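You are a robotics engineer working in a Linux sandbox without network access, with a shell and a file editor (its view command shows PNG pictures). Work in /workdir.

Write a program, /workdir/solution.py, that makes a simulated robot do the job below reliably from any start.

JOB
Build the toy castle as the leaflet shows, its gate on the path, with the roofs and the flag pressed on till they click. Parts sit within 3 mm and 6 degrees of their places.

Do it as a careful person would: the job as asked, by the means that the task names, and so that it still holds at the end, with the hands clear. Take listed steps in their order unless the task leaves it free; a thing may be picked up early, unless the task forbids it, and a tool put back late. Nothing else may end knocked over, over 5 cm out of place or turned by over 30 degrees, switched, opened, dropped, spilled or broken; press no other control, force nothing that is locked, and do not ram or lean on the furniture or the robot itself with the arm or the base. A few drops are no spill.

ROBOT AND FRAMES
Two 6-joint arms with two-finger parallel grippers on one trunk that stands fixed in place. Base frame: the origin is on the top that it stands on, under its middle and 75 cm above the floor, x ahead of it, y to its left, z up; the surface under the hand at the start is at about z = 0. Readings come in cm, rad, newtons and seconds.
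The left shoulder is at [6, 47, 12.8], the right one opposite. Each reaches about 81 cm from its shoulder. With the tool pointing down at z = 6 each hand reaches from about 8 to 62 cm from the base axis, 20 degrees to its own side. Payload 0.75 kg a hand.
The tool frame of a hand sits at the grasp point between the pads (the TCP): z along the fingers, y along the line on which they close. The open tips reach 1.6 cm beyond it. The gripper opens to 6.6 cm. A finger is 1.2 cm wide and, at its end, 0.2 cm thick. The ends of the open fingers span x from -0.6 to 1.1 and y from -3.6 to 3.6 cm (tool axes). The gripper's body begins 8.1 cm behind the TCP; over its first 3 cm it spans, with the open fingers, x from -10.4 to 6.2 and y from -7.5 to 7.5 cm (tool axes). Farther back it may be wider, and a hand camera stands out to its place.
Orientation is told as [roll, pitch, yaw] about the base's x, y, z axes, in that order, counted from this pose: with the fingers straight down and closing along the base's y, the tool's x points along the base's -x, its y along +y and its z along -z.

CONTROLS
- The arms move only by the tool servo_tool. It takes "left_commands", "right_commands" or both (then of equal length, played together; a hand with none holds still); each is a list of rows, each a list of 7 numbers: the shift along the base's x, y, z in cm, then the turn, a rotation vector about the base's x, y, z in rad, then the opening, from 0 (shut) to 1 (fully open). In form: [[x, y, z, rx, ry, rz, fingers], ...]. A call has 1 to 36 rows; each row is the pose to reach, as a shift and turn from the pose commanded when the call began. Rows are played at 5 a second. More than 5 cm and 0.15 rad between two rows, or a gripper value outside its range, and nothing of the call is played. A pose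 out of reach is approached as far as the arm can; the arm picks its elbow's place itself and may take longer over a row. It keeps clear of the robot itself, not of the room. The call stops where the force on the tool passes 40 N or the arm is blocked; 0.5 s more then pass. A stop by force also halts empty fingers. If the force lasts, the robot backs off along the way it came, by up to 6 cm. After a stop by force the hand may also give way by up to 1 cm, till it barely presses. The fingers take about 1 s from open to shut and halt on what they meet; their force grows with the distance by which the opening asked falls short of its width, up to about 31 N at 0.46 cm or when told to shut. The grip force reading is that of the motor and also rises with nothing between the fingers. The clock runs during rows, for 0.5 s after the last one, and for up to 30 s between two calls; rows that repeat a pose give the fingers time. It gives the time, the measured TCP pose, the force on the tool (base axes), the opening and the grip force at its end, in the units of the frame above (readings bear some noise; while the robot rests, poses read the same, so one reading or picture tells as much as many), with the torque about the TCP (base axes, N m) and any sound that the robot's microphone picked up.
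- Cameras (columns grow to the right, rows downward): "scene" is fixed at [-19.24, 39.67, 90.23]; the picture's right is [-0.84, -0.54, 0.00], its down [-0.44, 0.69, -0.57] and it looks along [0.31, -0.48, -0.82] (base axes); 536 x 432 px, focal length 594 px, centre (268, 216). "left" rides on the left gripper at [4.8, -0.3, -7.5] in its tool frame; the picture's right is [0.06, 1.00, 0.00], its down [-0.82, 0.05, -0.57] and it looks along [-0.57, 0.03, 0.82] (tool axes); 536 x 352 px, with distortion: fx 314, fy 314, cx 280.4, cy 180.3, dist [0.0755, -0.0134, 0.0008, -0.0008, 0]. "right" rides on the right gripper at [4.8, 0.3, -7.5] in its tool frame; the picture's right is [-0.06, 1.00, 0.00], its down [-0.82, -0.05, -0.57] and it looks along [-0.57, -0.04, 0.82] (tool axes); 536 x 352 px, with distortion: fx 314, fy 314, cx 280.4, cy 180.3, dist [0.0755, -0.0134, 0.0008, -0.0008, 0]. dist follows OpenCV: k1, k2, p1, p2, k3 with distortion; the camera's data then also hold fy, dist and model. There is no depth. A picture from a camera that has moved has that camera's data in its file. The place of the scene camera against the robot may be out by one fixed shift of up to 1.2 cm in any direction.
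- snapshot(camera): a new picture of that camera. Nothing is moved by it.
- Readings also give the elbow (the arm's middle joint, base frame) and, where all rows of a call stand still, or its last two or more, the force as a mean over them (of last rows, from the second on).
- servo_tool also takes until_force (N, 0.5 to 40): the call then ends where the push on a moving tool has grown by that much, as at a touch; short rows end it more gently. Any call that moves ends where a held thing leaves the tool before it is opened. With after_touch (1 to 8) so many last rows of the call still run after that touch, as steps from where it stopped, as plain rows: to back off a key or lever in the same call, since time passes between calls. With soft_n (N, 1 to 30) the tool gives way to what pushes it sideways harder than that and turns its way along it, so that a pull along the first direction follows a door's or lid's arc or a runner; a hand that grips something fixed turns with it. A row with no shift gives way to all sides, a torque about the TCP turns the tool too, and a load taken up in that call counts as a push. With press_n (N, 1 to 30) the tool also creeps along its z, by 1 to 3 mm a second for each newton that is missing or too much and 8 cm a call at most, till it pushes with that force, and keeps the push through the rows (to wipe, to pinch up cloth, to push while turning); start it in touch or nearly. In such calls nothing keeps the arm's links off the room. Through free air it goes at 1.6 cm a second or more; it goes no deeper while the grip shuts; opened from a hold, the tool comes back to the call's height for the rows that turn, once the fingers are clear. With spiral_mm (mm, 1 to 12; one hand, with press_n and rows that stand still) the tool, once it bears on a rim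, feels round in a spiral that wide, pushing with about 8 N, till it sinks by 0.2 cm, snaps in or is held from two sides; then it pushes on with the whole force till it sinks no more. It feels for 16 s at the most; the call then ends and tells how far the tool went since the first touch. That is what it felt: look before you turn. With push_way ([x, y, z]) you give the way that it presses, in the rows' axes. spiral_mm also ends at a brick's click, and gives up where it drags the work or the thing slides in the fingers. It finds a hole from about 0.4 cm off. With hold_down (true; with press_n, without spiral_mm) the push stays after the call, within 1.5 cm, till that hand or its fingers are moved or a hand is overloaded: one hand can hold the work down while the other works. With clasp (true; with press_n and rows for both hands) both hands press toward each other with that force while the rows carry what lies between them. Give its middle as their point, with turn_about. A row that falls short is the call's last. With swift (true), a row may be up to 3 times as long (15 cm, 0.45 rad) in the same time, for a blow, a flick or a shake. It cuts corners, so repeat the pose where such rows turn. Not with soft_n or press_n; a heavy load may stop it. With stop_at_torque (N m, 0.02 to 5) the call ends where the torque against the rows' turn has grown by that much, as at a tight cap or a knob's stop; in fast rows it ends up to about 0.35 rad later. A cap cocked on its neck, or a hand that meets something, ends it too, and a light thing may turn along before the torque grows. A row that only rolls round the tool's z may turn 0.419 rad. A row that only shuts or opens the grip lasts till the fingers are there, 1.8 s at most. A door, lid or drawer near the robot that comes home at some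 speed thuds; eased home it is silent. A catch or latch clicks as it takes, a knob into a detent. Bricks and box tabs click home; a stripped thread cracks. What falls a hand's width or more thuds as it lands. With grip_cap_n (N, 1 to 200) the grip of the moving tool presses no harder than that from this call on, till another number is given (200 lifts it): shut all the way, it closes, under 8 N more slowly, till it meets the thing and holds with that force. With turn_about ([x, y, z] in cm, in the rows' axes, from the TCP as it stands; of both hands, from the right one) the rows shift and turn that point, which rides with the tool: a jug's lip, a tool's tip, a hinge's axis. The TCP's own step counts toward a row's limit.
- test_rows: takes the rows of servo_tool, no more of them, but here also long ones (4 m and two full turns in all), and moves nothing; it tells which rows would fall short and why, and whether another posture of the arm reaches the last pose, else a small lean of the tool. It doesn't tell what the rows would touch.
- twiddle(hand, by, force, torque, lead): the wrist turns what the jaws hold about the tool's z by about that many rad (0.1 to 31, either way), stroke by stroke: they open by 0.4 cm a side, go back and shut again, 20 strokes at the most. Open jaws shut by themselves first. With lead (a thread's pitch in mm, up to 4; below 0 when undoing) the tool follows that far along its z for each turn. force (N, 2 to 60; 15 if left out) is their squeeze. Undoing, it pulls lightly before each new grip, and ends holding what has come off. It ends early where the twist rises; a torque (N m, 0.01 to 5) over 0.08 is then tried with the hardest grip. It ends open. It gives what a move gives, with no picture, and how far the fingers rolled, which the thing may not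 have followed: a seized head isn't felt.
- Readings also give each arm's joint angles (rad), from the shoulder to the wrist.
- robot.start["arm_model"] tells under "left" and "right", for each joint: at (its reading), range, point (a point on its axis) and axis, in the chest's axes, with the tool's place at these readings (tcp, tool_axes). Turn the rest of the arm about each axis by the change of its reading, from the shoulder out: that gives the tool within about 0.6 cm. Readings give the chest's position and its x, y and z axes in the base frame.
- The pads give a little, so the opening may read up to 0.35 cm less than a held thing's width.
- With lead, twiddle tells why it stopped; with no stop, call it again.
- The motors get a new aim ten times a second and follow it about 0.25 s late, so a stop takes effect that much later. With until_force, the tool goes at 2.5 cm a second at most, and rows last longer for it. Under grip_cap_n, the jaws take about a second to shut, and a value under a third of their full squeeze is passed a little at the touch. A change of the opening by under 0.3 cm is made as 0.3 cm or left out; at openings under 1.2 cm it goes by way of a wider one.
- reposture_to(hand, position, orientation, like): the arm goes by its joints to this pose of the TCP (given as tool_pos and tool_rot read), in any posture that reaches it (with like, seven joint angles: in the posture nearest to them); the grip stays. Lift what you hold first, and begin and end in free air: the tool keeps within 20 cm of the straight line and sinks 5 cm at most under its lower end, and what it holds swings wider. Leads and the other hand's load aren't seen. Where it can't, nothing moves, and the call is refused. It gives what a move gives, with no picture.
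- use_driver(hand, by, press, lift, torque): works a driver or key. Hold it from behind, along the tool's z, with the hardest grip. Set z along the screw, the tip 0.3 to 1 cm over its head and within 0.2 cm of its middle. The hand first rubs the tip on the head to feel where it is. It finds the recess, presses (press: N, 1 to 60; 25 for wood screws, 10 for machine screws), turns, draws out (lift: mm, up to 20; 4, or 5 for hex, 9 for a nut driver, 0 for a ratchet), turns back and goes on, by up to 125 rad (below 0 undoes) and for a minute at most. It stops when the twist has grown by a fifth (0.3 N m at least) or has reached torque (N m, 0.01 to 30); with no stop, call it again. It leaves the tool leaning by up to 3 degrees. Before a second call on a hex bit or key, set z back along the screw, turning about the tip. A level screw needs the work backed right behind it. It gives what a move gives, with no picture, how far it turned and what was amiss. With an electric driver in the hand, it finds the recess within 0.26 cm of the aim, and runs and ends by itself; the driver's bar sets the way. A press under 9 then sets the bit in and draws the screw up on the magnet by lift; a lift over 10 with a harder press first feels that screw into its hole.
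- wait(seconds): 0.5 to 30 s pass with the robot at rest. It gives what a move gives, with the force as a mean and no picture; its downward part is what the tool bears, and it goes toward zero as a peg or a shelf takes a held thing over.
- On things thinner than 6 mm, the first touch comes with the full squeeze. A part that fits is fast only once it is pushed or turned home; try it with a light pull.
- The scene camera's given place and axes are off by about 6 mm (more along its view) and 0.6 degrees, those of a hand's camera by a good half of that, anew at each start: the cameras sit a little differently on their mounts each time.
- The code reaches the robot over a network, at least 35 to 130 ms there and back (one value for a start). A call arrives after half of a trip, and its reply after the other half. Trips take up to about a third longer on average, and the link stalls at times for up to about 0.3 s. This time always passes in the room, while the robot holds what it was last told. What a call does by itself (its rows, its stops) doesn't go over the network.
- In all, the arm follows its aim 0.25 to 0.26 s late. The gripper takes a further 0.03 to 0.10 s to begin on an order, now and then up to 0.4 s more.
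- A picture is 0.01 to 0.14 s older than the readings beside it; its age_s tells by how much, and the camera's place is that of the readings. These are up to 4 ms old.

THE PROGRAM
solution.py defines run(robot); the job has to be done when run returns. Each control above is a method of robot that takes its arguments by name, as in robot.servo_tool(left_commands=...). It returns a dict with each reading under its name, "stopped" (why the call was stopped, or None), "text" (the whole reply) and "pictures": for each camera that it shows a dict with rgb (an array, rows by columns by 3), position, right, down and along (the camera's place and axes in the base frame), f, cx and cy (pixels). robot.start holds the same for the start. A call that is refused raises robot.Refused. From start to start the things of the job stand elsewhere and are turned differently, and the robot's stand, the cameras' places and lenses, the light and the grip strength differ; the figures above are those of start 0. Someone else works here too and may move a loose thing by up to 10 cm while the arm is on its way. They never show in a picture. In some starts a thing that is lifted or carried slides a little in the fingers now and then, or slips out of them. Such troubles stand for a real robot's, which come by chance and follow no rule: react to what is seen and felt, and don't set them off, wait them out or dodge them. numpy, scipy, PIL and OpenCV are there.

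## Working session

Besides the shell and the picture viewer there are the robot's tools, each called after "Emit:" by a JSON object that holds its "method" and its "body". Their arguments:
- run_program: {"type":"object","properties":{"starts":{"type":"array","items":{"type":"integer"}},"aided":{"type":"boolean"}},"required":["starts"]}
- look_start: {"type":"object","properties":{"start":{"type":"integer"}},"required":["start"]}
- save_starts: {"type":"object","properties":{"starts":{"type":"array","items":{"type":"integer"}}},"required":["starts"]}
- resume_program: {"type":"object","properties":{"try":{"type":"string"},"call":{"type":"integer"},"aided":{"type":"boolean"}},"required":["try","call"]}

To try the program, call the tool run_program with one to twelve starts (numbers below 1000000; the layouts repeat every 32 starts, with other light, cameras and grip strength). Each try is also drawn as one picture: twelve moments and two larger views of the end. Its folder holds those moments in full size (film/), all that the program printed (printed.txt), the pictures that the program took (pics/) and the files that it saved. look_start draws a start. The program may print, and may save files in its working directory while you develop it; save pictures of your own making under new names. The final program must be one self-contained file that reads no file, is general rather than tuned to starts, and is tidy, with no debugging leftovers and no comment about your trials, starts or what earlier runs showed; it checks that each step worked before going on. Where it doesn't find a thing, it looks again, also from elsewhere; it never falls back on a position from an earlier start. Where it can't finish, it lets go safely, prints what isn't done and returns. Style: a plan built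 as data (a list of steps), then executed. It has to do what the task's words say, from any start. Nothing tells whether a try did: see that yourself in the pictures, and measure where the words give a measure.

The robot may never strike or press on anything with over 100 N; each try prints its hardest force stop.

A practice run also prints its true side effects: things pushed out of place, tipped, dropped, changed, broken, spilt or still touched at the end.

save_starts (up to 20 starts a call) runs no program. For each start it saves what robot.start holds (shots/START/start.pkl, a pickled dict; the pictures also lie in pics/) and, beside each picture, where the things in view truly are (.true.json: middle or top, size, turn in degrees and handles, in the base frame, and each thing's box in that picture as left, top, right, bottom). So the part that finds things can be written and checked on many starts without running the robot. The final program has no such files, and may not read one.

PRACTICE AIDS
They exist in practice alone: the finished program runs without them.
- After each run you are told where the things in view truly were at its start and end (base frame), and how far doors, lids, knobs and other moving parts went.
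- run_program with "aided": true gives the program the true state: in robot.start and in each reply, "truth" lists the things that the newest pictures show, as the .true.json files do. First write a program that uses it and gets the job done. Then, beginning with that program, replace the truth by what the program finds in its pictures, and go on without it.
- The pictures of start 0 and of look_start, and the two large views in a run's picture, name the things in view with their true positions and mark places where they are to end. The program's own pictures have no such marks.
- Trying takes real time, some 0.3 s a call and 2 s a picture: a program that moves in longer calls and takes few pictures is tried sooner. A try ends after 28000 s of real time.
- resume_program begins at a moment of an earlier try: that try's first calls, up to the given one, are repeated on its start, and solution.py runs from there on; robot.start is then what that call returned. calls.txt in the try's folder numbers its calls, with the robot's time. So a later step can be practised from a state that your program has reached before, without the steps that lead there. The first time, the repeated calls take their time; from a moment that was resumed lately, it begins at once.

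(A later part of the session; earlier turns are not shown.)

```bash
cd /workdir && cat src/00* src/10* src/20* src/30* src/35* | cut -c1-200
```

```text
"""Builds the toy castle of the leaflet with a two-armed robot.

Lengths are in cm and angles in rad. A pose is a 4 x 4 matrix.
"""
import itertools
from contextlib import contextmanager, suppress
from dataclasses import dataclass, field
from functools import cached_property

import cv2
import numpy as np
from scipy.linalg import block_diag
from scipy.optimize import least_squares
from scipy.sparse.csgraph import dijkstra
from scipy.spatial import ConvexHull, cKDTree
from scipy.spatial.transform import Rotation

cv2.setNumThreads(1)
PI = np.pi
DEG = PI / 180
X, Y, Z = np.eye(3)


# ---------------------------------------------------------------- poses

def unit(v):
    v = np.asarray(v, float)
    return v / (np.linalg.norm(v, axis=-1, keepdims=True) + 1e-12)


def cross(a, b):
    a, b = np.asarray(a, float), np.asarray(b, float)
    return a[..., [1, 2, 0]] * b[..., [2, 0, 1]] - a[..., [2, 0, 1]] * b[..., [1, 2, 0]]


def wrap(angle, period=2 * PI):
    return (angle + period / 2) % period - period / 2


def pose(position=(0, 0, 0), turn=(0, 0, 0)):
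    """The pose with this position and rotation vector."""
    T = np.eye(4)
    T[:3, :3] = cv2.Rodrigues(np.array(turn, float))[0]
    T[:3, 3] = position
    return T


def frame(position, x, y, z):
    T = np.eye(4)
    T[:3] = np.column_stack([x, y, z, position])
    return T


def squared(T):
    """The pose with its axes made exactly square."""
    u, _, v = np.linalg.svd(T[:3, :3])
    return frame(T[:3, 3], *(u @ v).T)


def placed(x=0.0, y=0.0, z=0.0, yaw=0.0):
    return pose((x, y, z), (0, 0, yaw))


def inv(T):
    out = np.eye(4)
    out[:3, :3] = T[:3, :3].T
    out[:3, 3] = -T[:3, :3].T @ T[:3, 3]
    return out


def apply(T, points):
    return np.asarray(points, float) @ T[:3, :3].T + T[:3, 3]


def rotvec(R):
    sine = np.array([R[2, 1] - R[1, 2], R[0, 2] - R[2, 0], R[1, 0] - R[0, 1]]) / 2
    cosine = (R[0, 0] + R[1, 1] + R[2, 2] - 1) / 2
    if cosine < -0.9:
        return Rotation.from_matrix(R[:3, :3]).as_rotvec()
    length = np.sqrt(sine @ sine) + 1e-15
    return sine * np.arctan2(length, cosine) / length


def twist(T):
    """Position and rotation vector of a pose, as six numbers."""
    return np.concatenate([T[:3, 3], rotvec(T)])


def untwist(six):
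    return pose(six[:3], six[3:])


def shifted(T, by):
    out = T.copy()
    out[..., :3, 3] += by
    return out


def toward(A, B, spacing, angle):
    """The poses along the straight way from A to B, no farther apart than told."""
    turn, shift = rotvec(inv(A) @ B), B[:3, 3] - A[:3, 3]
    count = 1 + int(max(np.linalg.norm(shift) / spacing, np.linalg.norm(turn) / angle))
    return [shifted(A @ pose(turn=turn * k / count), shift * k / count) for k in range(1, count + 1)]


def gap(A, B):
    """Distance and angle between two poses."""
    six = twist(inv(A) @ B)
    return np.linalg.norm(six[:3]), np.linalg.norm(six[3:])


def yaw_of(T):
    return np.arctan2(T[1, 0], T[0, 0])


def skew(v):
    return np.array([[0, -v[2], v[1]], [v[2], 0, -v[0]], [-v[1], v[0], 0]])


def adjoint(T):
    """Carries a small motion, told in the frame T, over to the frame in which T is told."""
    out = np.zeros((6, 6))
    out[:3, :3] = out[3:, 3:] = T[:3, :3]
    out[:3, 3:] = skew(T[:3, 3]) @ T[:3, :3]
    return out


class Node:
    """A frame that rides on another one, or stands in the room."""

    def __init__(self, local, parent=None):
        self.local, self.parent = local, parent

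    @property
    def pose(self):
        return self.local if self.parent is None else self.parent.pose @ self.local

    def put(self, T, parent=None):
        self.local, self.parent = T if parent is None else inv(parent.pose) @ T, parent

    def lineage(self):
        return [self] + ([] if self.parent is None else self.parent.lineage())


# ---------------------------------------------------------------- solids

def box(x0, x1, y0, y1, z0, z1):
    return np.array(list(itertools.product((x0, x1), (y0, y1), (z0, z1))), float)


def prism(outline, z0, z1):
    return np.array([(x, y, z) for x, y in outline for z in (z0, z1)], float)


def plate(outline, y0, y1):
    return np.array([(x, y, z) for x, z in outline for y in (y0, y1)], float)


def ring(radius, z, sides, start=0.0):
    angles = start + np.arange(sides) * 2 * PI / sides
    return np.column_stack([radius * np.cos(angles), radius * np.sin(angles), np.full(sides, z)])


def hexagon(half_width, z, start=0.0):
    return ring(half_width / np.cos(PI / 6), z, 6, start)


def planes_of(corners):
    """The faces of the convex hull, as rows (a, b, c, d) with ax + by + cz + d < 0 inside."""
    faces = []
    for face in ConvexHull(corners).equations:
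        if not any(np.abs(face - other).max() < 1e-5 for other in faces):
            faces.append(face)
    return np.array(faces)


def clipped(corners, normal, limit):
    """The part of a convex solid with normal . p <= limit."""
    height = corners @ np.asarray(normal, float) - limit
    kept = [p for p, h in zip(corners, height) if h <= 1e-9]
    for i, j in itertools.combinations(range(len(corners)), 2):
        if height[i] * height[j] < -1e-12:
            kept.append(corners[i] + (corners[j] - corners[i]) * height[i] / (height[i] - height[j]))
    kept = np.unique(np.round(kept, 9), axis=0)
    return kept[ConvexHull(kept).vertices]


class Solid:
    """A union of convex pieces, each given by its corners."""

    def __init__(self, pieces):
        self.pieces = [np.asarray(piece, float) for piece in pieces]
        self.faces = [planes_of(piece) for piece in self.pieces]
        self.planes = np.vstack(self.faces)
        self.first = np.cumsum([0] + [len(f) for f in self.faces[:-1]])
        self.corners = np.vstack(self.pieces)
        self.low, self.high = self.corners.min(0), self.corners.max(0)
        self.middle = (self.low + self.high) / 2
        self.radius = np.linalg.norm(self.corners - self.middle, axis=1).max()

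    def distance(self, points):
        """A lower bound of each point's distance, negative inside."""
        height = points @ self.planes[:, :3].T + self.planes[:, 3]
        return np.maximum.reduceat(height, self.first, axis=1).min(axis=1)

    def hides(self, eye, points, grown=-0.015):
        """Tells for each point whether the solid, grown by so much, lies between it and the eye."""
        hidden = np.zeros(len(points), bool)
        rays = points - eye
        along = np.clip(rays @ (self.middle - eye) / (rays ** 2).sum(1), 0, 1)
        near = np.linalg.norm(eye + along[:, None] * rays - self.middle, axis=1) < self.radius + 0.3
        if near.any():
            slope = rays[near] @ self.planes[:, :3].T
            slope[np.abs(slope) < 1e-9] = 1e-9
            t = (grown - self.planes[:, :3] @ eye - self.planes[:, 3]) / slope
            enter = np.maximum.reduceat(np.where(slope < 0, t, 0.0), self.first, axis=1)
            leave = np.minimum.reduceat(np.where(slope > 0, t, 1.0), self.first, axis=1)
            hidden[near] = (np.maximum(enter, 0) < np.minimum(leave, 1)).any(axis=1)
        return hidden

    def creases(self, spacing):
        """Points along the outer edges: rows of position, direction and the two faces' normals."""
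        rows = []
        for piece, faces in zip(self.pieces, self.faces):
            on = np.abs(piece @ faces[:, :3].T + faces[:, 3]) < 1e-5
            for i, j in itertools.combinations(range(len(faces)), 2):
                ends = piece[on[:, i] & on[:, j]]
                if len(ends) >= 2:
                    way = unit(cross(faces[i, :3], faces[j, :3]))
                    a, b = ends[np.argmin(ends @ way)], ends[np.argmax(ends @ way)]
                    rows += [np.r_[p, way, faces[i, :3], faces[j, :3]] for p in along_line(a, b, spacing)]
        rows = np.array(rows)
        point, way, one, other = np.split(rows, 4, axis=1)
        beside = [0.01 * one - 0.01 * cross(one, way), 0.01 * other + 0.01 * cross(other, way),
                  0.01 * (one + other)]
        beside += [0.01 * one + 0.01 * cross(one, way), 0.01 * other - 0.01 * cross(other, way)]
        free = np.all([self.distance(point + step) > 0 for step in beside], axis=0)
        return rows[free]

    def skin(self, spacing):
        """Points spread over the surface, for telling collisions."""
        points = [self.corners]
        for piece in self.pieces:
            for a, b, c in piece[ConvexHull(piece).simplices]:
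                n = int(np.ceil(max(np.linalg.norm(a - b), np.linalg.norm(b - c), np.linalg.norm(c - a)) / spacing))
                i, j = np.triu_indices(n + 1)
                points.append(a + np.outer(i, b - a) / n + np.outer(n - j, c - a) / n)
        points = np.vstack(points)
        points = points[self.distance(points) > -0.01]
        return points[np.sort(np.unique(np.round(points / (0.7 * spacing)), axis=0, return_index=True)[1])]


class Cloud:
    """Points on a moving solid that are to stay so much farther from things than is asked."""

    def __init__(self, points, extra=0.0):
        self.points, self.extra = points, extra
        self.middle = (points.min(0) + points.max(0)) / 2
        self.radius = np.linalg.norm(points - self.middle, axis=1).max()


def along_line(a, b, spacing):
    length = np.linalg.norm(b - a)
    if length < 0.21:
        return np.zeros((0, 3))
    n = max(1, int(round(length / spacing)))
    return a + np.outer((np.arange(n) + 0.5) / n, b - a)


# ---------------------------------------------------------------- the toy's parts
# Each part has its origin in the middle of its foot and z up, as it stands in the castle.

SPAN = 13.0  # from tower to tower
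PATH = Solid([box(-1.5, 1.5, -6.8, -0.8, 1.3, 1.4)])


class Shape:
    """What a kind of thing looks like: its solid and points along the edges that a camera sees.

    Its marks are dark spots on its faces, given as poses with x outward and y across the mark.
    """

    def __init__(self, colour, pieces, painted=(), spacing=0.25, bulk=None, hides=True, marks=()):
        self.colour, self.spacing, self.hides, self.marks = colour, spacing, hides, np.reshape(marks, (-1, 4, 4))
        self.solid = Solid(pieces)
        self.bulk = Solid(bulk or [self.solid.corners[ConvexHull(self.solid.corners).vertices]])
        rows = self.solid.creases(spacing)
        twins = [j for i, j in cKDTree(rows[:, :3]).query_pairs(0.75 * spacing)
                 if abs(rows[i, 3:6] @ rows[j, 3:6]) > 0.999
                 and np.linalg.norm(cross(rows[i, :3] - rows[j, :3], rows[i, 3:6])) < 0.01]
        rows = np.delete(rows, twins, axis=0)
        self.painted = np.zeros(len(rows), bool)
        for outline, normal in painted:
            for a, b in zip(outline, np.roll(outline, 1, axis=0)):
                points = along_line(a, b, spacing)
                rows = np.vstack([rows] + [np.r_[p, unit(b - a), normal, normal] for p in points])
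        self.painted = np.arange(len(rows)) >= len(self.painted)
        self.points, self.ways, self.one, self.other = np.split(rows, 4, axis=1)
        self.rounded = ((self.one * self.other).sum(1) > 0.9) & ~self.painted

    @cached_property
    def cloud(self):
        return Cloud(self.bulk.skin(0.8))

    @cached_property
    def body(self):
        """Points spread through the solid."""
        random, pieces = np.random.default_rng(0), self.solid.pieces
        areas = np.array([ConvexHull(piece).area for piece in pieces])
        return np.array([random.dirichlet(np.full(len(pieces[k]), 2 / len(pieces[k]))) @ pieces[k]
                         for k in random.choice(len(pieces), 60, p=areas / areas.sum())])

    def halo(self, eye, by):
        """Points that lie by so much outside the outline as it is seen from the eye."""
        rays = self.points - eye
        which = np.flatnonzero((rays * self.one).sum(1) * (rays * self.other).sum(1) < 0)
        which = which[::1 + len(which) // 150]
        out = unit(cross(rays[which], self.ways[which]))
        out *= np.sign((out * (self.one + self.other)[which]).sum(1, keepdims=True))
        points = self.points[which] + by * out
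        points = points[~self.solid.hides(eye, 3 * points - 2 * eye, min(by / 2, 0.25))]
        return points[::1 + len(points) // 70]


def tower_shape(height, sills):
    """A hexagonal tower with windows at these heights; its two grooves lie 30 degrees to either side of x."""
    half, foot, groove, depth, chamfer = 2.2, 0.8, 0.35, 0.6, 0.05
    body = np.vstack([hexagon(half, foot), hexagon(half, height)])
    sides = []
    for angle in (-PI / 6, PI / 6):
        out, across = placed(yaw=angle)[:3, :2].T
        sides.append([[(out, half - depth)]] + [
            [(-s * across, -groove), (out - s * across, half - groove - chamfer)] for s in (-1, 1)])
    pieces = [np.vstack([hexagon(half - 0.02, 0), hexagon(half - 0.02, foot)])]
    for a, b in ((0, 0), (0, 2), (1, 0), (1, 1), (2, 1), (2, 2)):
        piece = body
        for normal, limit in sides[0][a] + sides[1][b]:
            piece = clipped(piece, normal, limit)
        pieces.append(piece)
    window = np.array([(half, y, z) for y, z in ((-0.345, 0), (0.345, 0), (0.345, 1.12), (0, 1.57), (-0.345, 1.12))])
    windows = [placed(z=sill, yaw=angle * DEG) for angle in range(90, 271, 60) for sill in sills]
    marks = [T @ placed(half, 0, z) for T in windows for z in (0.25, 0.6, 0.95)]
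    marks += [placed(yaw=angle) @ placed(half, 0, z) for angle in (-PI / 6, PI / 6) for z in np.arange(1.3, height - 0.3, 0.6)]
    return Shape("grey", pieces, [(apply(T, window), T[:3, 0]) for T in windows], marks=marks)


def base_shape():
    """The green plate with its three sockets; the path leaves it toward -y."""
    rim, opening, top, floor = 3.2, 2.275, 1.33, 0.5
    middles = ring(SPAN / np.sqrt(3), 0, 3, PI / 2)
    outline = np.vstack([hexagon(rim, 0, PI / 2) + middle for middle in middles])[:, :2]
    outline = outline[ConvexHull(outline).vertices]
    pieces = [prism(outline, 0, top), prism(outline, 0, floor)]
    for middle in middles:
        pieces[0] = clipped(pieces[0], unit(middle), np.linalg.norm(middle) - 1.2 * opening)
        corner = clipped(prism(outline, 0, top), -unit(middle), -3.0)
        pieces += [clipped(corner, -out, -out @ middle - opening) for out in ring(1, 0, 6)]
    path = np.array([(x, y, top + 0.06) for x, y in ((-1.5, -6.8), (1.5, -6.8), (1.5, -0.8), (-1.5, -0.8))])
    return Shape("green", pieces, [(path, Z)], spacing=0.35, hides=False)


def merlon(x):
    return box(x - 0.485, x + 0.485, -0.3, 0.3, 0, 5.3)


def wall_shape():
    return Shape("tan", [box(-4.8, 4.8, -0.3, 0.3, 0, 4.5)] + [merlon(1.7 * k) for k in range(-2, 3)])


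def gate_shape():
    """Two short walls and, between them, two arches with the slot for the portcullis."""
    wide, deep, high, slot, slit, arch = 2.5, 0.8, 5.8, 1.75, 0.21, 1.3
    bow = ring(arch, 0, 12)[:7, :2] + (0, 2.62)
    pieces, bulk = [], [box(-arch, arch, -deep, deep, 3.8, high)]
    for s in (-1, 1):
        pieces += [box(s * wide, s * 4.8, -0.3, 0.3, 0, 4.5), merlon(s * 3.4), box(s * slot, s * wide, -deep, deep, 0, high),
                   box(s * arch, s * wide, -deep, -slit, 0, high), box(s * arch, s * wide, slit, deep, 0, high)]
        pieces += [plate([a, b, (a[0], high), (b[0], high)], s * slit, s * deep) for a, b in zip(bow, bow[1:])]
        bulk += [box(s * wide, s * 4.8, -0.3, 0.3, 0, 5.3), box(s * arch, s * wide, -deep, deep, 0, high)]
    return Shape("tan", pieces, bulk=bulk)


def portcullis_shape():
    """Of its grille, one row of holes tells which end is which."""
    hole = np.array([(-0.24, 0, -0.26), (0.24, 0, -0.26), (0.24, 0, 0.26), (-0.24, 0, 0.26)])
    holes = [(hole + (x, s * 0.15, 1.8), s * Y) for x in (-1.05, -0.35, 0.35, 1.05) for s in (-1, 1)]
    return Shape("black", [box(-1.7, 1.7, -0.15, 0.15, 0, 7.4)], holes, spacing=0.15)


def roof_shape(colour, top, crown, pin=0.0):
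    """A pointed roof on a short skirt; a pin of this radius may stand on it."""
    pieces = [np.vstack([hexagon(2.6, 0), hexagon(2.6, 0.9), hexagon(crown, top)])]
    if pin:
        pieces.append(np.vstack([ring(pin, top, 16), ring(pin, 4.9, 16)]))
    return Shape(colour, pieces)


def flag_shape():
    """A cup, a pole and a pennant, which points along x."""
    pieces = [np.vstack([ring(0.65, 0, 16), ring(0.65, 1.05, 16), ring(0.24, 1.46, 16)]),
              np.vstack([ring(0.24, 1.46, 16), ring(0.24, 5.2, 16), ring(0.08, 5.4, 16)]),
              plate([(0, 3.13), (2.98, 4.07), (0, 5.02)], -0.12, 0.12)]
    return Shape("yellow", pieces, spacing=0.15, bulk=pieces)


def board_shape():
    """The stand in which the walls and the portcullis wait."""
    pieces = [box(-10.1, 10.1, -7.5, 7.5, 0, 0.9)]
    for s in (-1, 1):
        pieces += [box(x - 0.75, x + 0.75, y + s * 0.36, y + s * 1.1, 0.9, 2.2) for x in (-7.55, -0.25) for y in (-5, 0, 5)]
        pieces.append(box(4.75, 8.25, 4 + s * 0.21, 4 + s * 0.97, 0.9, 2.3))
    return Shape("brown", pieces, spacing=0.35, bulk=pieces + [box(5.65, 6.15, -4.4, -3.9, 0.9, 1.7)], hides=False)


def leaflet_shape():
    """The sheet leans back from the front edge of its foot; it faces -y."""
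    sheet = np.array([(x, y + more, z) for x in (-21, 21) for y, z in ((-9.65, 0), (4.5, 26.7)) for more in (0, 0.3)])
    return Shape("grey", [sheet], spacing=1.0, bulk=[np.vstack([sheet, box(-21, 21, -9.65, 9.65, 0, 0.3)])])


# ---------------------------------------------------------------- an arm's joints

def spin(axis, angle, reach=0.0):
    """Poses that turn about y or z by these angles and then go so far along the new z."""
    T = np.zeros(np.shape(angle) + (4, 4))
    T[..., range(4), range(4)] = 1
    i, j = {"y": (2, 0), "z": (0, 1)}[axis]
    T[..., i, i] = T[..., j, j] = np.cos(angle)
    T[..., j, i], T[..., i, j] = np.sin(angle), -np.sin(angle)
    T[..., :3, 3] = reach * T[..., :3, 2]
    return T


class Chain:
    """Waist, shoulder, elbow, forearm roll, wrist pitch and wrist roll, as the motors read them."""

    def __init__(self, start, side):
        model = start["arm_model"][side]
        points = np.array(model["point"])
        upper, fore = points[3] - points[1], points[5] - points[3]
        self.root = squared(frame(start["chest position"], *start["chest axes"])) @ pose(points[1])
        self.upper, self.fore = np.linalg.norm(upper), np.linalg.norm(fore)
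        self.hand = np.linalg.norm(model["tcp"] - points[5])
        self.bend = np.arctan2(upper[:2] @ unit(fore[:2]), upper[2]) - model["at"][1]
        self.inward = 1 if side == "right" else -1
        self.signs = np.array([self.inward, 1, 1, self.inward, 1, self.inward])

    def links(self, q):
        """The frames at the shoulder, the elbow, the wrist (before and after its pitch) and the tool."""
        shoulder = self.root @ spin("z", q[..., 0])
        elbow = shoulder @ spin("y", q[..., 1] + self.bend, self.upper)
        wrist = elbow @ spin("y", q[..., 2] - self.bend, self.fore) @ spin("z", q[..., 3])
        hand = wrist @ spin("y", q[..., 4])
        return shoulder, elbow, wrist, hand, hand @ spin("z", q[..., 5], self.hand)

    def tool(self, q):
        return self.links(q)[-1]

    def joints(self, T):
        """The joint angles for these poses of the tool; not a number where it is out of reach."""
        T = inv(self.root) @ T
        x, y, z = np.moveaxis(T[..., :3, 3] - self.hand * T[..., :3, 2], -1, 0)
        cos = (x * x + y * y + z * z - self.upper ** 2 - self.fore ** 2) / (2 * self.upper * self.fore)
        elbow = np.arccos(np.where(np.abs(cos) < 1, cos, np.nan))
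        lift = np.arctan2(np.hypot(x, y), z) - np.arctan2(self.fore * np.sin(elbow), self.upper + self.fore * cos)
        waist = np.arctan2(y, x)
        R = np.swapaxes(spin("z", waist) @ spin("y", lift + elbow), -1, -2) @ T
        return np.stack([waist, lift - self.bend, elbow + self.bend, np.arctan2(R[..., 1, 2], R[..., 0, 2]),
                         np.arccos(np.clip(R[..., 2, 2], -1, 1)), np.arctan2(R[..., 2, 1], -R[..., 2, 0])], axis=-1)

    def jacobian(self, q):
        """How the tool moves, in its own axes, with each joint."""
        shoulder, elbow, wrist, hand, tool = inv(self.tool(q)) @ np.array(self.links(q))
        axes = np.array([shoulder[:3, 2], shoulder[:3, 1], elbow[:3, 1], wrist[:3, 2], wrist[:3, 1], tool[:3, 2]])
        points = np.array([shoulder, shoulder, elbow, wrist, wrist, tool])[:, :3, 3]
        return np.hstack([cross(points, axes), axes]).T

    def room(self, q):
        """How far the joint that is nearest to a limit still has to go; below 0 beyond it."""
        own = q * self.signs
        room = np.minimum((own - JOINTS_LOW).min(axis=-1), (JOINTS_HIGH - own).min(axis=-1))
        bracket = 10.4 * -np.cos(q[..., 5]) + 2.6 * np.abs(np.sin(q[..., 5]))
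        bracket = 6.0 * np.sin(q[..., 4]) + np.maximum(bracket, 0) * np.minimum(np.cos(q[..., 4]), 0) - 4.2
        return np.nan_to_num(np.minimum(room, np.where(q[..., 4] > PI / 2, bracket / 10, 1.0)), nan=-1.0)


JOINTS_LOW = np.array([-1.15, -1.7, 0.55, -2.6, 0.25, -3.0])
JOINTS_HIGH = np.array([1.34, 1.17, 2.9, 2.6, 2.13, 3.0])


# ---------------------------------------------------------------- the robot's body

PAD = np.array([0.25, 0.0, 0.0])


def finger_shape(sign):
    """A finger with its inner face at y = 0, from sections of (z, half width, inner y, outer y)."""
    cuts = [box(PAD[0] - half, PAD[0] + half, sign * inner, sign * outer, z, z) for z, half, inner, outer in (
        (1.63, 0.52, 0.05, 0.27), (-2.4, 1.55, 0.35, 1.8), (-4.3, 2.5, 0.5, 2.5), (-5.6, 2.75, 0.55, 2.6),
        (-7.0, 2.0, 0.5, 2.5))]
    return Solid([np.vstack(pair) for pair in zip(cuts, cuts[1:])])


FINGERS = {sign: finger_shape(sign) for sign in (-1, 1)}
HAND = Solid([box(-2.3, 2.7, -7.5, 7.5, -9.8, -7.0), box(-4.3, 2.7, -2.4, 2.4, -16.0, -9.0),
              box(-10.4, -4.0, -2.6, 2.6, -14.0, -8.1), box(3.7, 6.1, -1.4, 1.4, -8.8, -6.7),
              prism(ring(3.8, 0, 8)[:, :2], -23.0, -13.0)])
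FOREARM = Solid([prism(ring(3.8, 0, 8)[:, :2], -33.0, 2.0)])
UPPER_ARM = Solid([prism(ring(5.5, 0, 8)[:, :2], -32.0, 3.0)])
TURRET = Solid([prism(ring(radius, 0, 12)[:, :2], -12.8, top) for radius, top in ((6.5, 3.0), (7.6, -4.8), (11.0, -11.6))])
FORBIDDEN = Solid([prism(np.vstack([ring(7.9, 0, 16, PI / 16)[:, :2] + (x, y) for x in (-12, 3.3) for y in (-2.6, 2.6)]), -9.6, -4.8)])
FINGER_CLOUDS = [(sign, Cloud(Solid([piece]).skin(spacing), extra)) for sign in (-1, 1)
                 for piece, spacing, extra in zip(FINGERS[sign].pieces, (0.45, 0.9, 1.2, 1.2), (0, 0.2, 0.3, 0.4))]
HAND_CLOUDS = [Cloud(Solid([piece]).skin(spacing), extra)
               for piece, spacing, extra in zip(HAND.pieces, (1.5, 1.8, 1.8, 0.8, 1.8), (0.6, 0.8, 0.8, 0.3, 0.8))]
FOREARM_CLOUD = Cloud(FOREARM.skin(4.0), 1.5)


def gripper(width):
    """The solids of a hand with their poses in the tool's frame."""
    return [(FINGERS[sign], pose((0, sign * width / 2, 0))) for sign in (-1, 1)] + [(HAND, np.eye(4))]


def hand_clouds(tools, widths):
    fingers = {sign: shifted(tools, tools[:, :3, 1] * np.reshape(widths, (-1, 1)) * sign / 2) for sign in (-1, 1)}
    return [(cloud, fingers[sign]) for sign, cloud in FINGER_CLOUDS] + [(cloud, tools) for cloud in HAND_CLOUDS]


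def clearance(movers, obstacles, enough):
    """For each of the poses that the moving clouds take, how far they are from the obstacles, up to enough."""
    middles = np.array([poses[:, :3, :3] @ cloud.middle + poses[:, :3, 3] for cloud, poses in movers])
    reach = np.array([[cloud.radius + cloud.extra + enough] for cloud, _ in movers])
    least = np.full(middles.shape[1], float(enough))
    for solid, T in obstacles:
        back = inv(T)
        near = solid.distance(apply(back, middles.reshape(-1, 3))).reshape(middles.shape[:2]) < reach
        for k in np.flatnonzero(near.any(axis=1)):
            cloud, poses = movers[k]
            which = near[k] & (least > -0.3)
            if which.any():
                there = back @ poses[which]
                points = cloud.points @ np.swapaxes(there[:, :3, :3], 1, 2) + there[:, None, :3, 3]
                apart = solid.distance(points.reshape(-1, 3)).reshape(len(there), -1).min(axis=1)
                least[which] = np.minimum(least[which], apart - cloud.extra)
    return least
```

```bash
cd /workdir && cat src/40* src/45* src/50* | cut -c1-200
```

```text
# ---------------------------------------------------------------- an arm

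TOOL_DOWN = np.diag([-1.0, 1.0, -1.0])
WIDEST = 6.6


class Trouble(Exception):
    """A step did not go as planned."""


class Arm:
    """Moves one arm and knows where its hand truly is."""

    def __init__(self, robot, side):
        self.robot, self.side = robot, side
        self.chain = Chain(robot.start, side)
        self.offsets = np.zeros(6)
        self.opening, self.held, self.white = 1.0, None, None
        self.clicked, self.free_push, self.halt, self.held_width = False, None, None, 0.0
        self.note(robot.start)
        self.mount = inv(self.chain.tool(self.q)) @ camera_pose(robot.start["pictures"][side])
        self.eye, self.lens = self.mount, Lens(robot.start["pictures"][side])
        self.aim, self.doubt = self.idle_aim(), 0.01

    # -- where it is

    def note(self, reply):
        """Takes in the readings of a reply."""
        self.reply = reply
        self.width = reply[f"{self.side}_width"]
        self.clicked = self.clicked or any(sound in str(reply.get("heard")) for sound in ("snap", "click"))
        if extra(reply): print("   reply", self.side, reply["time"], extra(reply))  #DEV
        turn = Rotation.from_euler("xyz", reply[f"{self.side}_tool_rot"]).as_matrix() @ TOOL_DOWN
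        read = frame(reply[f"{self.side}_tool_pos"], *turn.T)
        q = np.delete(reply[f"{self.side}_joint angles"], 2) * self.chain.signs
        weights = np.array([0.1] * 3 + [1.0] * 3)
        rows = np.vstack([self.chain.jacobian(q) * weights[:, None], np.eye(6)])
        off = np.r_[twist(inv(self.chain.tool(q)) @ read) * weights, np.zeros(6)]
        self.stand(q + np.linalg.lstsq(rows, off, rcond=None)[0])

    def stand(self, q):
        self.q, self.hand = q, Node(self.tool(q))
        if self.held:
            self.held.parent = self.hand

    def tool(self, q):
        return self.chain.tool(q + self.offsets)

    def joints(self, T):
        return self.chain.joints(T) - self.offsets

    def solids(self, q=None):
        """The arm's solids with their poses, as it stands or at these joint angles."""
        shoulder, elbow, wrist, _, tool = self.chain.links((self.q if q is None else q) + self.offsets)
        return [(TURRET, shoulder), (UPPER_ARM, elbow), (FOREARM, wrist)] + [
            (solid, tool @ T) for solid, T in gripper(self.width)]

    def softness(self):
        """How readily the tool yields to a push from below, against what it does at half reach."""
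        lever = np.linalg.norm(self.hand.pose[:2, 3] - self.chain.root[:2, 3])
        return np.clip(lever / 45, 0.55, 1.1) ** 2

    def push(self):
        """The upward force on the tool that would explain the shoulder's torque, friction included."""
        shoulder = self.chain.links(self.q)[0]
        lever = self.chain.tool(self.q)[:3, 3] - shoulder[:3, 3]
        torque = cross(lever, self.reply[f"{self.side}_wrist_force"]) + 100 * np.array(self.reply[f"{self.side}_moment"])
        return torque @ shoulder[:3, 1] / (cross(lever, Z) @ shoulder[:3, 1])

    # -- moving

    def lag(self, q, way):
        """How far the command has to lead each joint against weight and friction when it goes that way."""
        shoulder, elbow, wrist, _, tool = self.chain.links(q)
        weight = apply(tool, (-1, 0, -11))
        lever = [cross(weight - T[:3, 3], (0, 0, -1)) @ T[:3, axis] for T, axis in (
            (shoulder, 2), (shoulder, 1), (elbow, 1), (wrist, 2), (wrist, 1), (tool, 2))]
        friction = np.array([3.2, 8 + 0.2 * abs(lever[1]), 7.5, 2.0, 2.5, 3.3])
        return (friction * way - np.array([0, 0.52, 0.12, 1.0, 0.4, 0]) * lever) / 1000

    def idle_aim(self):
        """The aim at which the arm stays where it is and presses on nothing."""
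        return self.chain.tool(self.q + self.lag(self.q, 0))

    def send(self, aims):
        """Plays these commanded poses; tells whether all of them were played."""
        aims = [T for A, B in zip([self.aim, *aims], aims) for T in toward(A, B, 4.9, 0.148)]
        for first in range(0, len(aims), 36):
            part = aims[first:first + 36]
            rows = [[*(T[:3, 3] - self.aim[:3, 3]), *rotvec(T[:3, :3] @ self.aim[:3, :3].T), self.opening]
                    for T in part]
            self.note(self.robot.servo_tool(**{f"{self.side}_commands": np.round(rows, 5).tolist()}))
            self.aim = part[-1]
            self.halt = self.reply["stopped"] or next((key for key in self.reply if "out of reach" in key), None)
            if self.halt:
                self.aim, self.doubt = self.idle_aim(), 1.0
                return False
        return True

    def learn_aim(self, goal):
        """Corrects what is believed about the robot's aim by where a move through free air has ended."""
        gain = self.doubt / (self.doubt + 0.1)
        self.aim = shifted(self.aim, gain * (self.chain.tool(self.q) - self.chain.tool(goal))[:3, 3])
        self.doubt = (1 - gain) * self.doubt + 0.001

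    def expect(self, done):
        if not done:
            raise Trouble(f"the {self.side} arm was stopped: {self.halt}")

    def follow(self, path, stride=4.0):
        """Goes through these joint angles, by at most so many cm a row."""
        aims, at, last, self.free_push = [], self.q, self.chain.joints(self.aim), None
        if not np.abs(last - at).max() < 0.3:
            last = at
        for q in path:
            ahead = q + self.lag(q, np.clip((q - at) / 0.0015, -1, 1))
            for count in itertools.count(1):
                poses = self.chain.tool(np.linspace(last, ahead, count + 1))
                if (np.max([gap(A, B) for A, B in zip(poses, poses[1:])], axis=0) < (stride, 0.14)).all():
                    break
            aims, at, last = aims + list(poses[1:]), q, ahead
        return self.send(aims + aims[-1:])

    def slide(self, T, stride=1.5):
        """Goes straight to a pose."""
        path = self.joints(np.array(toward(self.hand.pose, T, 2.0, 0.1)))
        if self.chain.room(path).min() < -0.04:
            raise Trouble("the way is out of reach")
        self.expect(self.follow(path, stride))

    def steer(self, T, point, step, way=-Z, askew=0.011):
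        """Moves the aim a step that way, and sideways by as much as this point of the tool is beside its path.

        The path leads to its place at the pose T. The tool is turned only if it stands more askew than told.
        """
        here = self.hand.pose
        turn = rotvec(T[:3, :3] @ here[:3, :3].T)
        aim = pose(turn=0.7 * np.clip(turn, -0.05, 0.05) * (np.linalg.norm(turn) > askew)) @ self.aim
        off = apply(T, point) - apply(here, point)
        off = np.clip(off - (off @ way) * way, -0.5, 0.5) + step * way
        self.expect(self.send([shifted(aim, apply(self.aim, point) + off - apply(aim, point))]))

    def short_of(self, T, point, way=-Z):
        """How far this point of the tool still has to go that way to its place at the pose, and how far aside it is."""
        off = apply(T, point) - apply(self.hand.pose, point)
        return off @ way, np.linalg.norm(off - (off @ way) * way)

    def advance(self, T, point, stride, way=-Z, within=np.inf, firm=8.0):
        """Goes step by step that way to a pose while this point of the tool is kept on its path.

        It lingers while the point is farther aside than within. It tells whether it got there;
        it ends early where the hand has stopped and pushes so firmly.
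        """
        behind, lingered, soft = 0.0, 0, self.softness() if way[2] < -0.7 else 1.0
        for _ in range(150):
            left, aside = self.short_of(T, point, way)
            pressing = behind > soft * (1.3 + firm / 15) or (
                behind > 0.35 * soft and self.push() > max(self.free_push or 0, 3) + firm)
            lingered = lingered + 1 if aside > within and lingered < 3 and (behind < 0.3 or pressing or left < 0.06) else 0
            if (left < 0.06 or pressing) and not lingered or self.clicked:
                break
            step = min(stride * min(0.3 + soft, 1), max(0.6 * left, 0.1 * soft + behind / 3)) + min(behind / 4, 0.1 * soft)
            step = 0.02 * soft if lingered else min(step, 0.3 * soft) if behind > 0.6 * soft else step
            self.steer(T, point, step, way, 0.025 if within < 0.15 else 0.011)
            gone = left - self.short_of(T, point, way)[0]
            behind = max(0.0, behind + step - gone)
            if gone > 0.06 and self.push() < (np.inf if self.free_push is None else self.free_push + 3):
                self.free_push = max(self.push(), self.free_push or 0)
            TRACE(self, T, point, behind)  #DEV
        return left < 0.06

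    def press(self, point, most=30.0):
        """Presses straight down, step by step harder, until there is a click or the hand gives way."""
        start = self.hand.pose
        for _ in range(25):
            lifted, aside = self.short_of(start, point)
            if self.clicked or self.push() > most or -lifted > 0.5 or aside > 0.45:
                break
            self.steer(start, point, 0.19 * self.softness(), askew=0.06)
            PRESS(self, start, point)  #DEV
        return self.clicked

    def lost_hold(self):
        return self.held is not None and self.width < max(0.5 * self.held_width, self.held_width - 1.0)

    def jaws(self, width):
        self.opening = float(np.clip(width / WIDEST, 0, 1))
        self.send([self.aim] * 3)

    def look(self, screens):
        """A new picture of the hand's camera."""
        picture = self.robot.snapshot(camera=self.side)["pictures"][self.side]
        q = self.chain.joints(camera_pose(picture) @ inv(self.mount))
        if np.abs(q - self.q).max() < 0.05:
            self.stand(q)
        return View(picture, self, screens + self.solids()[:2])


# ---------------------------------------------------------------- colours
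# A tint is told against the table's, as log(red / green) and log(blue / green). It runs from one
# such pair to another with some spread, and between two logs of brightness. Shade deepens a tint.

TINTS = [
    ("table", (0.0, 0.01), (0.01, -0.015), 0.017, (-0.9, 0.5)),
    ("grey", (0.02, -0.085), (0.10, -0.10), 0.022, (-1.3, 0.3)),
    ("grey", (0.08, -0.16), (0.03, -0.28), 0.03, (-2.1, -0.8)),
    ("green", (-0.27, -0.48), (-0.46, -0.8), 0.07, (-1.8, 0.1)),
    ("tan", (0.14, -0.28), (0.29, -0.58), 0.035, (-1.5, 0.4)),
    ("tan", (0.16, -0.55), (0.24, -0.78), 0.04, (-2.0, -0.9)),
    ("brown", (0.31, -0.26), (0.38, -0.42), 0.03, (-1.5, 0.0)),
    ("dark", (0.44, -0.11), (0.57, -0.15), 0.05, (-2.0, -0.7)),
    ("red", (0.75, -0.09), (1.35, -0.22), 0.09, (-1.7, 0.1)),
    ("yellow", (0.27, -0.8), (0.45, -1.7), 0.09, (-1.2, 0.3)),
    ("black", (0.02, -0.02), (0.14, -0.1), 0.05, (-5.0, -1.5)),
]


def colour_bits(rgb, white):
    """For each pixel, one bit for each of the tints that it may be."""
    soft = cv2.GaussianBlur(rgb.astype(np.float32), (0, 0), 0.9) + 1
    red, green, blue = cv2.split(np.log(soft / np.float32(white)))
    a, b, light, noise = red - green, blue - green, (red + green + blue) / 3, (1.2 / soft[..., 1]) ** 2
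    costs = []
    for _, (a0, b0), (a1, b1), spread, (dim, bright) in TINTS:
        along = np.clip(((a - a0) * (a1 - a0) + (b - b0) * (b1 - b0)) / ((a1 - a0) ** 2 + (b1 - b0) ** 2), 0, 1)
        off = ((a - a0 - along * (a1 - a0)) ** 2 + (b - b0 - along * (b1 - b0)) ** 2) / (spread ** 2 + noise)
        costs.append(off + ((light - np.clip(light, dim, bright)) / 0.15) ** 2)
    limit = np.minimum(np.min(costs, axis=0) + 2, 14)
    return sum((cost < limit).astype(np.uint16) << k for k, cost in enumerate(costs))


# ---------------------------------------------------------------- pictures

def camera_pose(picture):
    return squared(frame(picture["position"], picture["right"], picture["down"], picture["along"]))


def trust(shift, turn, T=np.eye(4)):
    """The weight of a pose that is known to these spreads, told in a frame in which it stands at T."""
    weights = 1 / np.r_[np.broadcast_to(shift, 3), np.broadcast_to(turn, 3)] ** 2
    return adjoint(T).T @ np.diag(weights) @ adjoint(T)


class Thing(Node):
    def __init__(self, kind, local, parent=None):
        super().__init__(local, parent)
        self.kind, self.shape = kind, kind.shape


class Lens:
    """A camera's picture geometry, once the picture is freed of distortion."""

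    def __init__(self, picture):
        self.f, self.centre = picture["f"], np.array([picture["cx"], picture["cy"]]) - 0.5
        self.size = np.array(picture["rgb"].shape[1::-1])
        given, plain = (np.array([[self.f, 0, self.centre[0]], [0, fy, self.centre[1]], [0, 0, 1]])
                        for fy in (picture.get("fy", self.f), self.f))
        self.maps = cv2.initUndistortRectifyMap(given, np.array(picture.get("dist", np.zeros(5))), None, plain,
                                                tuple(self.size), cv2.CV_32FC1)
        self.filled = cv2.remap(np.ones(self.size[::-1], np.uint8), *self.maps, cv2.INTER_NEAREST)

    def project(self, points):
        """Pixels of points that are told in the camera's frame."""
        return points[..., :2] / np.maximum(points[..., 2:], 0.3) * self.f + self.centre

    def indices(self, pixels):
        return tuple(np.clip(pixels[..., k] + 0.5, 0, self.size[k] - 1).astype(np.intp) for k in (0, 1))

    def pick(self, image, pixels):
        u, v = self.indices(pixels)
        return image[v, u]

    def silhouette(self, solids):
        """A mask of these solids, whose poses are told in the camera's frame."""
        mask = np.zeros(self.size[::-1], np.uint8)
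        for corners in (apply(T, piece) for solid, T in solids for piece in solid.pieces):
            if corners[:, 2].max() > 0.6:
                corners = clipped(corners, -Z, -0.5) if corners[:, 2].min() < 0.5 else corners
                cv2.fillConvexPoly(mask, cv2.convexHull(np.round(self.project(corners)).astype(np.int32)), 1)
        return mask

    def past_fingers(self, eye, width):
        """A mask of the pixels that the hand's own fingers leave free."""
        fingers = self.silhouette([(solid, inv(eye) @ T) for solid, T in gripper(width)[:2]])
        return cv2.erode(self.filled & ~fingers, np.ones((9, 9), np.uint8), borderValue=0)


class Sight:
    """What a hand's camera has in view from one pose of the hand."""

    def __init__(self, arm, hand, valid, screens):
        self.arm, self.hand, self.valid, self.screens = arm, hand, valid, screens
        self.lens, self.camera = arm.lens, Node(arm.eye, hand)

    def shows(self, pixels):
        return self.lens.pick(self.valid, pixels) > 0

    def pixels(self, points):
        return self.lens.project(apply(inv(self.camera.pose), points))

    def rays(self, pixels):
        flat = (np.asarray(pixels, float) - self.lens.centre) / self.lens.f
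        return unit(np.concatenate([flat, np.ones_like(flat[..., :1])], axis=-1)) @ self.camera.pose[:3, :3].T

    def unhidden(self, points, screens):
        """Tells for points in the room whether the camera sees them past these solids."""
        camera = self.camera.pose
        seen = apply(inv(camera), points)
        free = (seen[:, 2] > 1) & self.shows(self.lens.project(seen))
        for solid, T in self.screens + screens:
            back = inv(T)
            free[free] = ~solid.hides(apply(back, camera[:3, 3]), apply(back, points[free]), 0.0)
        return free

    def coverage(self, points, screens, reach):
        """For points on the table, how well a part standing there would be seen, from 0 to 1."""
        plain = np.mean([self.unhidden(points + step, screens) for step in (2.5 * X, 2.5 * Y, 6 * Z, -1.8 * (X + Y))], axis=0)
        return plain ** 3 * np.minimum(reach / np.linalg.norm(points - self.camera.pose[:3, 3], axis=1), 1) ** 4

    def visible(self, shape, T, screens=(), pitch=4.0):
        """Which edge points of a shape at this pose are to be seen, about so many pixels apart."""
        eye = apply(inv(T), self.camera.pose[:3, 3])
        toward = unit(eye - shape.points)
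        one, other = (toward * shape.one).sum(1), (toward * shape.other).sum(1)
        keep = (np.maximum(one, other) > 0) & (~shape.rounded | (one * other < 0))
        keep &= np.abs((toward * shape.ways).sum(1)) < 0.98
        apart = shape.spacing * self.lens.f / np.linalg.norm(eye - shape.solid.middle)
        keep &= np.arange(len(keep)) % max(1, int(pitch / apart + 0.5)) == 0
        keep[keep] = self.unhidden(apply(T, shape.points[keep]), list(screens))
        keep[keep] = ~shape.solid.hides(eye, shape.points[keep])
        return np.flatnonzero(keep)

    def edges(self, shape, T, which):
        """The points in the camera's frame, their pixels, the edges' outward normals in the picture,
        and which of them are outline."""
        T = inv(self.camera.pose) @ T
        points = apply(T, shape.points[which])
        ways, one, other = (vectors[which] @ T[:3, :3].T for vectors in (shape.ways, shape.one, shape.other))
        out = cross(points, ways)
        out *= np.where((out * (one + other)).sum(1, keepdims=True) < 0, -1, 1)
        outline = (points * one).sum(1) * (points * other).sum(1) < 0
        return points, self.lens.project(points), unit(out[:, :2]), outline

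    def slopes(self, thing, points, normals, nodes):
        """How far a thing's edges move across themselves in the picture when these nodes move."""
        depth = points[:, 2:]
        slope = np.hstack([normals, -(normals * points[:, :2]).sum(1, keepdims=True) / depth]) * self.lens.f / depth
        rows = np.zeros((len(points), len(nodes), 6))
        for sign, end in ((1, thing), (-1, self.camera)):
            for node in end.lineage():
                if node in nodes:
                    T = inv(node.pose) @ self.camera.pose
                    push = sign * slope @ T[:3, :3].T
                    rows[:, nodes.index(node)] += np.hstack([push, cross(apply(T, points), push)])
        return rows.reshape(len(points), -1)


class View(Sight):
    """A picture of a hand's camera."""

    def __init__(self, picture, arm, screens):
        super().__init__(arm, arm.hand, arm.lens.past_fingers(arm.eye, arm.width), screens)
        self.q, self.tints = arm.q, {}
        self.rgb = cv2.remap(picture["rgb"], *self.lens.maps, cv2.INTER_CUBIC, borderMode=cv2.BORDER_REPLICATE)

    def renew(self):
        """Takes up the arm's latest calibration."""
        self.hand.local, self.camera.local = self.arm.tool(self.q), self.arm.eye

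    @cached_property
    def smooth(self):
        return cv2.GaussianBlur(self.rgb.astype(np.float32), (0, 0), 0.6)

    @cached_property
    def grain(self):
        return max(1.5, float(np.median(np.linalg.norm(self.smooth[::4, 2::4] - self.smooth[::4, :-2:4], axis=2))))

    @cached_property
    def bits(self):
        return colour_bits(self.rgb, self.arm.white)

    def tinted(self, *colours):
        """A mask of the pixels that may have one of these colours."""
        return (self.bits & sum(1 << k for k, tint in enumerate(TINTS) if tint[0] in colours) > 0).astype(np.uint8)

    def away_from(self, colour):
        """For each pixel, how many pixels off the nearest one of this colour is."""
        if colour not in self.tints:
            self.tints[colour] = np.minimum(cv2.distanceTransform(1 - self.tinted(colour), cv2.DIST_L2, 3), 255).astype(np.uint8)
        return self.tints[colour]

    def nearest_edge(self, pixels, normals, outline, colour, blur):
        """How far along each normal the likeliest edge of a thing of this colour lies, and its weight."""
        reach = int(2.5 * blur + 3)
        steps = np.arange(-reach, reach + 1.0)
        across = pixels[:, None] + steps[:, None] * normals[:, None]
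        profile = 0
        for aside in (-1.5, 0, 1.5):
            at = (across + aside * (normals[:, None, ::-1] * (1, -1))).astype(np.float32)
            profile = profile + cv2.remap(self.smooth, at, None, cv2.INTER_LINEAR, borderMode=cv2.BORDER_REPLICATE) / 3
        slope = np.linalg.norm(profile[:, 2:] - profile[:, :-2], axis=2)
        before, peak, after = slope[:, :-2], slope[:, 1:-1], slope[:, 2:]
        off = steps[2:-2] + np.clip(0.5 * (before - after) / np.minimum(before - 2 * peak + after, -1e-6), -0.5, 0.5)
        peak = peak * (peak >= before) * (peak > after) * (peak > 1.7 * self.grain) * self.shows(across[:, 2:-2])
        away = self.lens.pick(self.away_from(colour), across)
        inner, outer = away[:, :-4], away[:, 4:]
        own = np.array([1.0, 0.6, 0.15, 0.03])[np.minimum(np.where(outline[:, None], inner, np.minimum(inner, outer)), 3)]
        merit = np.minimum(peak, 40) ** 0.5 * own * (1 - 0.5 * (outer == 0) * outline[:, None])
        best = (merit * np.exp(-0.3 * (off / blur) ** 2)).argmax(axis=1)[:, None]
        off, peak, own = (np.take_along_axis(values, best, 1)[:, 0] for values in (off, peak, own))
        return off, np.minimum(peak / 24, 1) * own

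    def agreement(self, thing, things):
        """In how many cells of the picture the thing's edges are found, and in how many they should be."""
        which = self.visible(thing.shape, thing.pose, solids_of(things, thing), 1.0)
        if len(which) == 0:
            return np.zeros(2)
        _, pixels, normals, outline = self.edges(thing.shape, thing.pose, which)
        off, strength = self.nearest_edge(pixels, normals, outline, thing.shape.colour, 0.8)
        cells, crowd = np.unique(np.round(pixels / 3) @ (1, 1000), return_inverse=True, return_counts=True)[1:]
        return np.array([(np.minimum(4 * strength, 1) * (np.abs(off) < 1.3) / crowd[cells]).sum(), len(crowd)])

    def darkness(self, thing, things):
        """For each of a thing's marks that is in plain view, how much darker it is than the face beside it."""
        marks = thing.pose @ thing.shape.marks
        facing = (unit(self.camera.pose[:3, 3] - marks[:, :3, 3]) * marks[:, :3, 0]).sum(1) > 0.35
        points = marks[facing, None, :3, 3] + np.array([[-0.8], [0.8], [-0.2], [0], [0.2]]) * marks[facing, None, :3, 1]
        points = points[self.unhidden(points.reshape(-1, 3), solids_of(things, thing)).reshape(-1, 5).all(axis=1)]
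        light = self.lens.pick(self.smooth, self.pixels(points)).sum(axis=-1) + 1
        return 1 - light[:, 2:].min(axis=1) / light[:, :2].mean(axis=1)

    def covered(self, solids):
        """A mask of the pixels in which these solids of the room lie."""
        back = inv(self.camera.pose)
        return self.lens.silhouette([(solid, back @ T) for solid, T in solids])

    def open_toward(self, point, things):
        """A mask of the pixels in which none of these things can hide what is about this point."""
        eye = self.camera.pose[:3, 3]
        nearer = [thing for thing in things if thing.shape.hides and np.linalg.norm(
            apply(thing.pose, thing.shape.solid.middle) - eye) < np.linalg.norm(point - eye) + 1]
        return self.valid & ~self.covered(self.screens + [(thing.shape.bulk, thing.pose) for thing in nearer])

    def scan(self, shape, T, shifts, free, slack):
        """For a shape shifted from this pose by each of these shifts: how many points of its body have its
        colour and how many are in free pixels; then the same for points just outside that lack it."""
        there, moves = inv(self.camera.pose) @ T, (shifts @ self.camera.pose[:3, :3])[:, None]
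        pixel = np.linalg.norm(apply(there, shape.solid.middle)) / self.lens.f
        halo = shape.halo(inv(there)[:3, 3], 1.2 * slack + 2 * pixel)
        body, halo = (self.lens.indices(self.lens.project(apply(there, points) + moves))[::-1]
                      for points in (shape.body, halo))
        away = self.away_from(shape.colour)
        near = np.clip(1 - away[body] / (1 + 2 * slack / pixel), 0, 1)
        return np.array([near * free[body], free[body]]).sum(2), np.array([(away[halo] > 0) * free[halo], free[halo]]).sum(2)


def lattice(reach, step):
    """Level shifts within a circle."""
    line = np.arange(-int(reach / step), int(reach / step) + 1) * step
    shifts = np.array([(x, y, 0) for x in line for y in line])
    return shifts[np.linalg.norm(shifts, axis=1) <= reach]


def solids_of(things, but=None):
    return [(thing.shape.solid, thing.pose) for thing in things if thing is not but]


def turned_about(T, point, turn):
    """The pose turned by this rotation vector about a point of the room."""
    return shifted(pose(turn=turn) @ shifted(T, -point), point)


def seek(views, shape, poses, shifts, things, slack, each=1):
    """Each of these poses with so many distinct shifts at which the shape covers its colour best, and how well.

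    The best comes first.
    """
    point = apply(poses[0], shape.solid.middle)
    masks, found = [view.open_toward(point, things) for view in views], []
    for T in poses:
        counts = np.sum([view.scan(shape, T, shifts, free, slack) for view, free in zip(views, masks)], axis=0)
        scores = np.prod([good / (seen + 0.05 * seen.max() + 2) for good, seen in counts], axis=0)
        for _ in range(each):
            best = scores.argmax()
            found.append((scores[best], shifted(T, shifts[best])))
            scores[np.linalg.norm(shifts - shifts[best], axis=1) < 0.55] = 0
    return sorted(found, key=lambda entry: -entry[0])


def motion(thing, point, nodes):
    """How a point of the room that rides on the thing moves when these nodes move."""
    rows = np.zeros((3, len(nodes), 6))
    for node in thing.lineage():
        if node in nodes:
            rows[:, nodes.index(node)] = adjoint(shifted(node.pose, -point))[:3]
    return rows.reshape(3, -1)


def fit(pairs, loose, things=(), blurs=(3, 2, 1.4, 1, 0.7)):
    """Moves the loose nodes, each held by its weight, until each pair's thing lies on the edges of its view.

    Gives the weight with which the nodes are then known.
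    """
    nodes = list(loose)
    began = [inv(node.local) for node in nodes]
    prior = block_diag(*loose.values())
    for stage, blur in enumerate(blurs):
        if stage % 2 == 0:
            seen = [view.visible(thing.shape, thing.pose, solids_of(things, thing)) for view, thing in pairs]
        for _ in range(2):
            weight = prior.copy()
            pull = -prior @ np.concatenate([twist(T @ node.local) for T, node in zip(began, nodes)])
            for (view, thing), which in zip(pairs, seen):
                if len(which) < 4:
                    continue
                points, pixels, normals, outline = view.edges(thing.shape, thing.pose, which)
                off, strength = view.nearest_edge(pixels, normals, outline, thing.shape.colour, blur)
                rows = view.slopes(thing, points, normals, nodes)
                share = strength / (1 + (off / blur) ** 2) ** 2 / (2 * blur ** 2)
                weight += rows.T @ (rows * share[:, None])
                pull += rows.T @ (share * off)
            for node, step in zip(nodes, np.linalg.solve(weight, pull).reshape(-1, 6)):
                node.local = node.local @ untwist(step)
    return weight


def edge_share(views, some, things):
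    """The share of some things' edges that the views show where they are thought to be."""
    hits, count = sum(view.agreement(thing, things) for view in views for thing in some)
    return hits / (count + 10)


def fit_from(starts, views, some, weigh, things, blurs):
    """Fits some things as they stand and from other starts, and keeps the outcome that the views bear out best.

    Each start gives poses for some of the loose nodes; weigh gives the loose nodes with their weights.
    """
    pairs, began, outcomes = list(itertools.product(views, some)), {node: node.local for node in weigh()}, []
    for start in [{}, *starts]:
        for node, local in began.items():
            node.local = local
        for node, T in start.items():
            node.put(T, node.parent)
        fit(pairs, weigh(), things, blurs)
        score = sum(view.agreement(thing, things) for view, thing in pairs) @ (1.0, -0.6)
        outcomes.append((score + 8 * (not start), [node.local for node in began]))
    for node, local in zip(began, max(outcomes, key=lambda outcome: outcome[0])[1]):
        node.local = local
```

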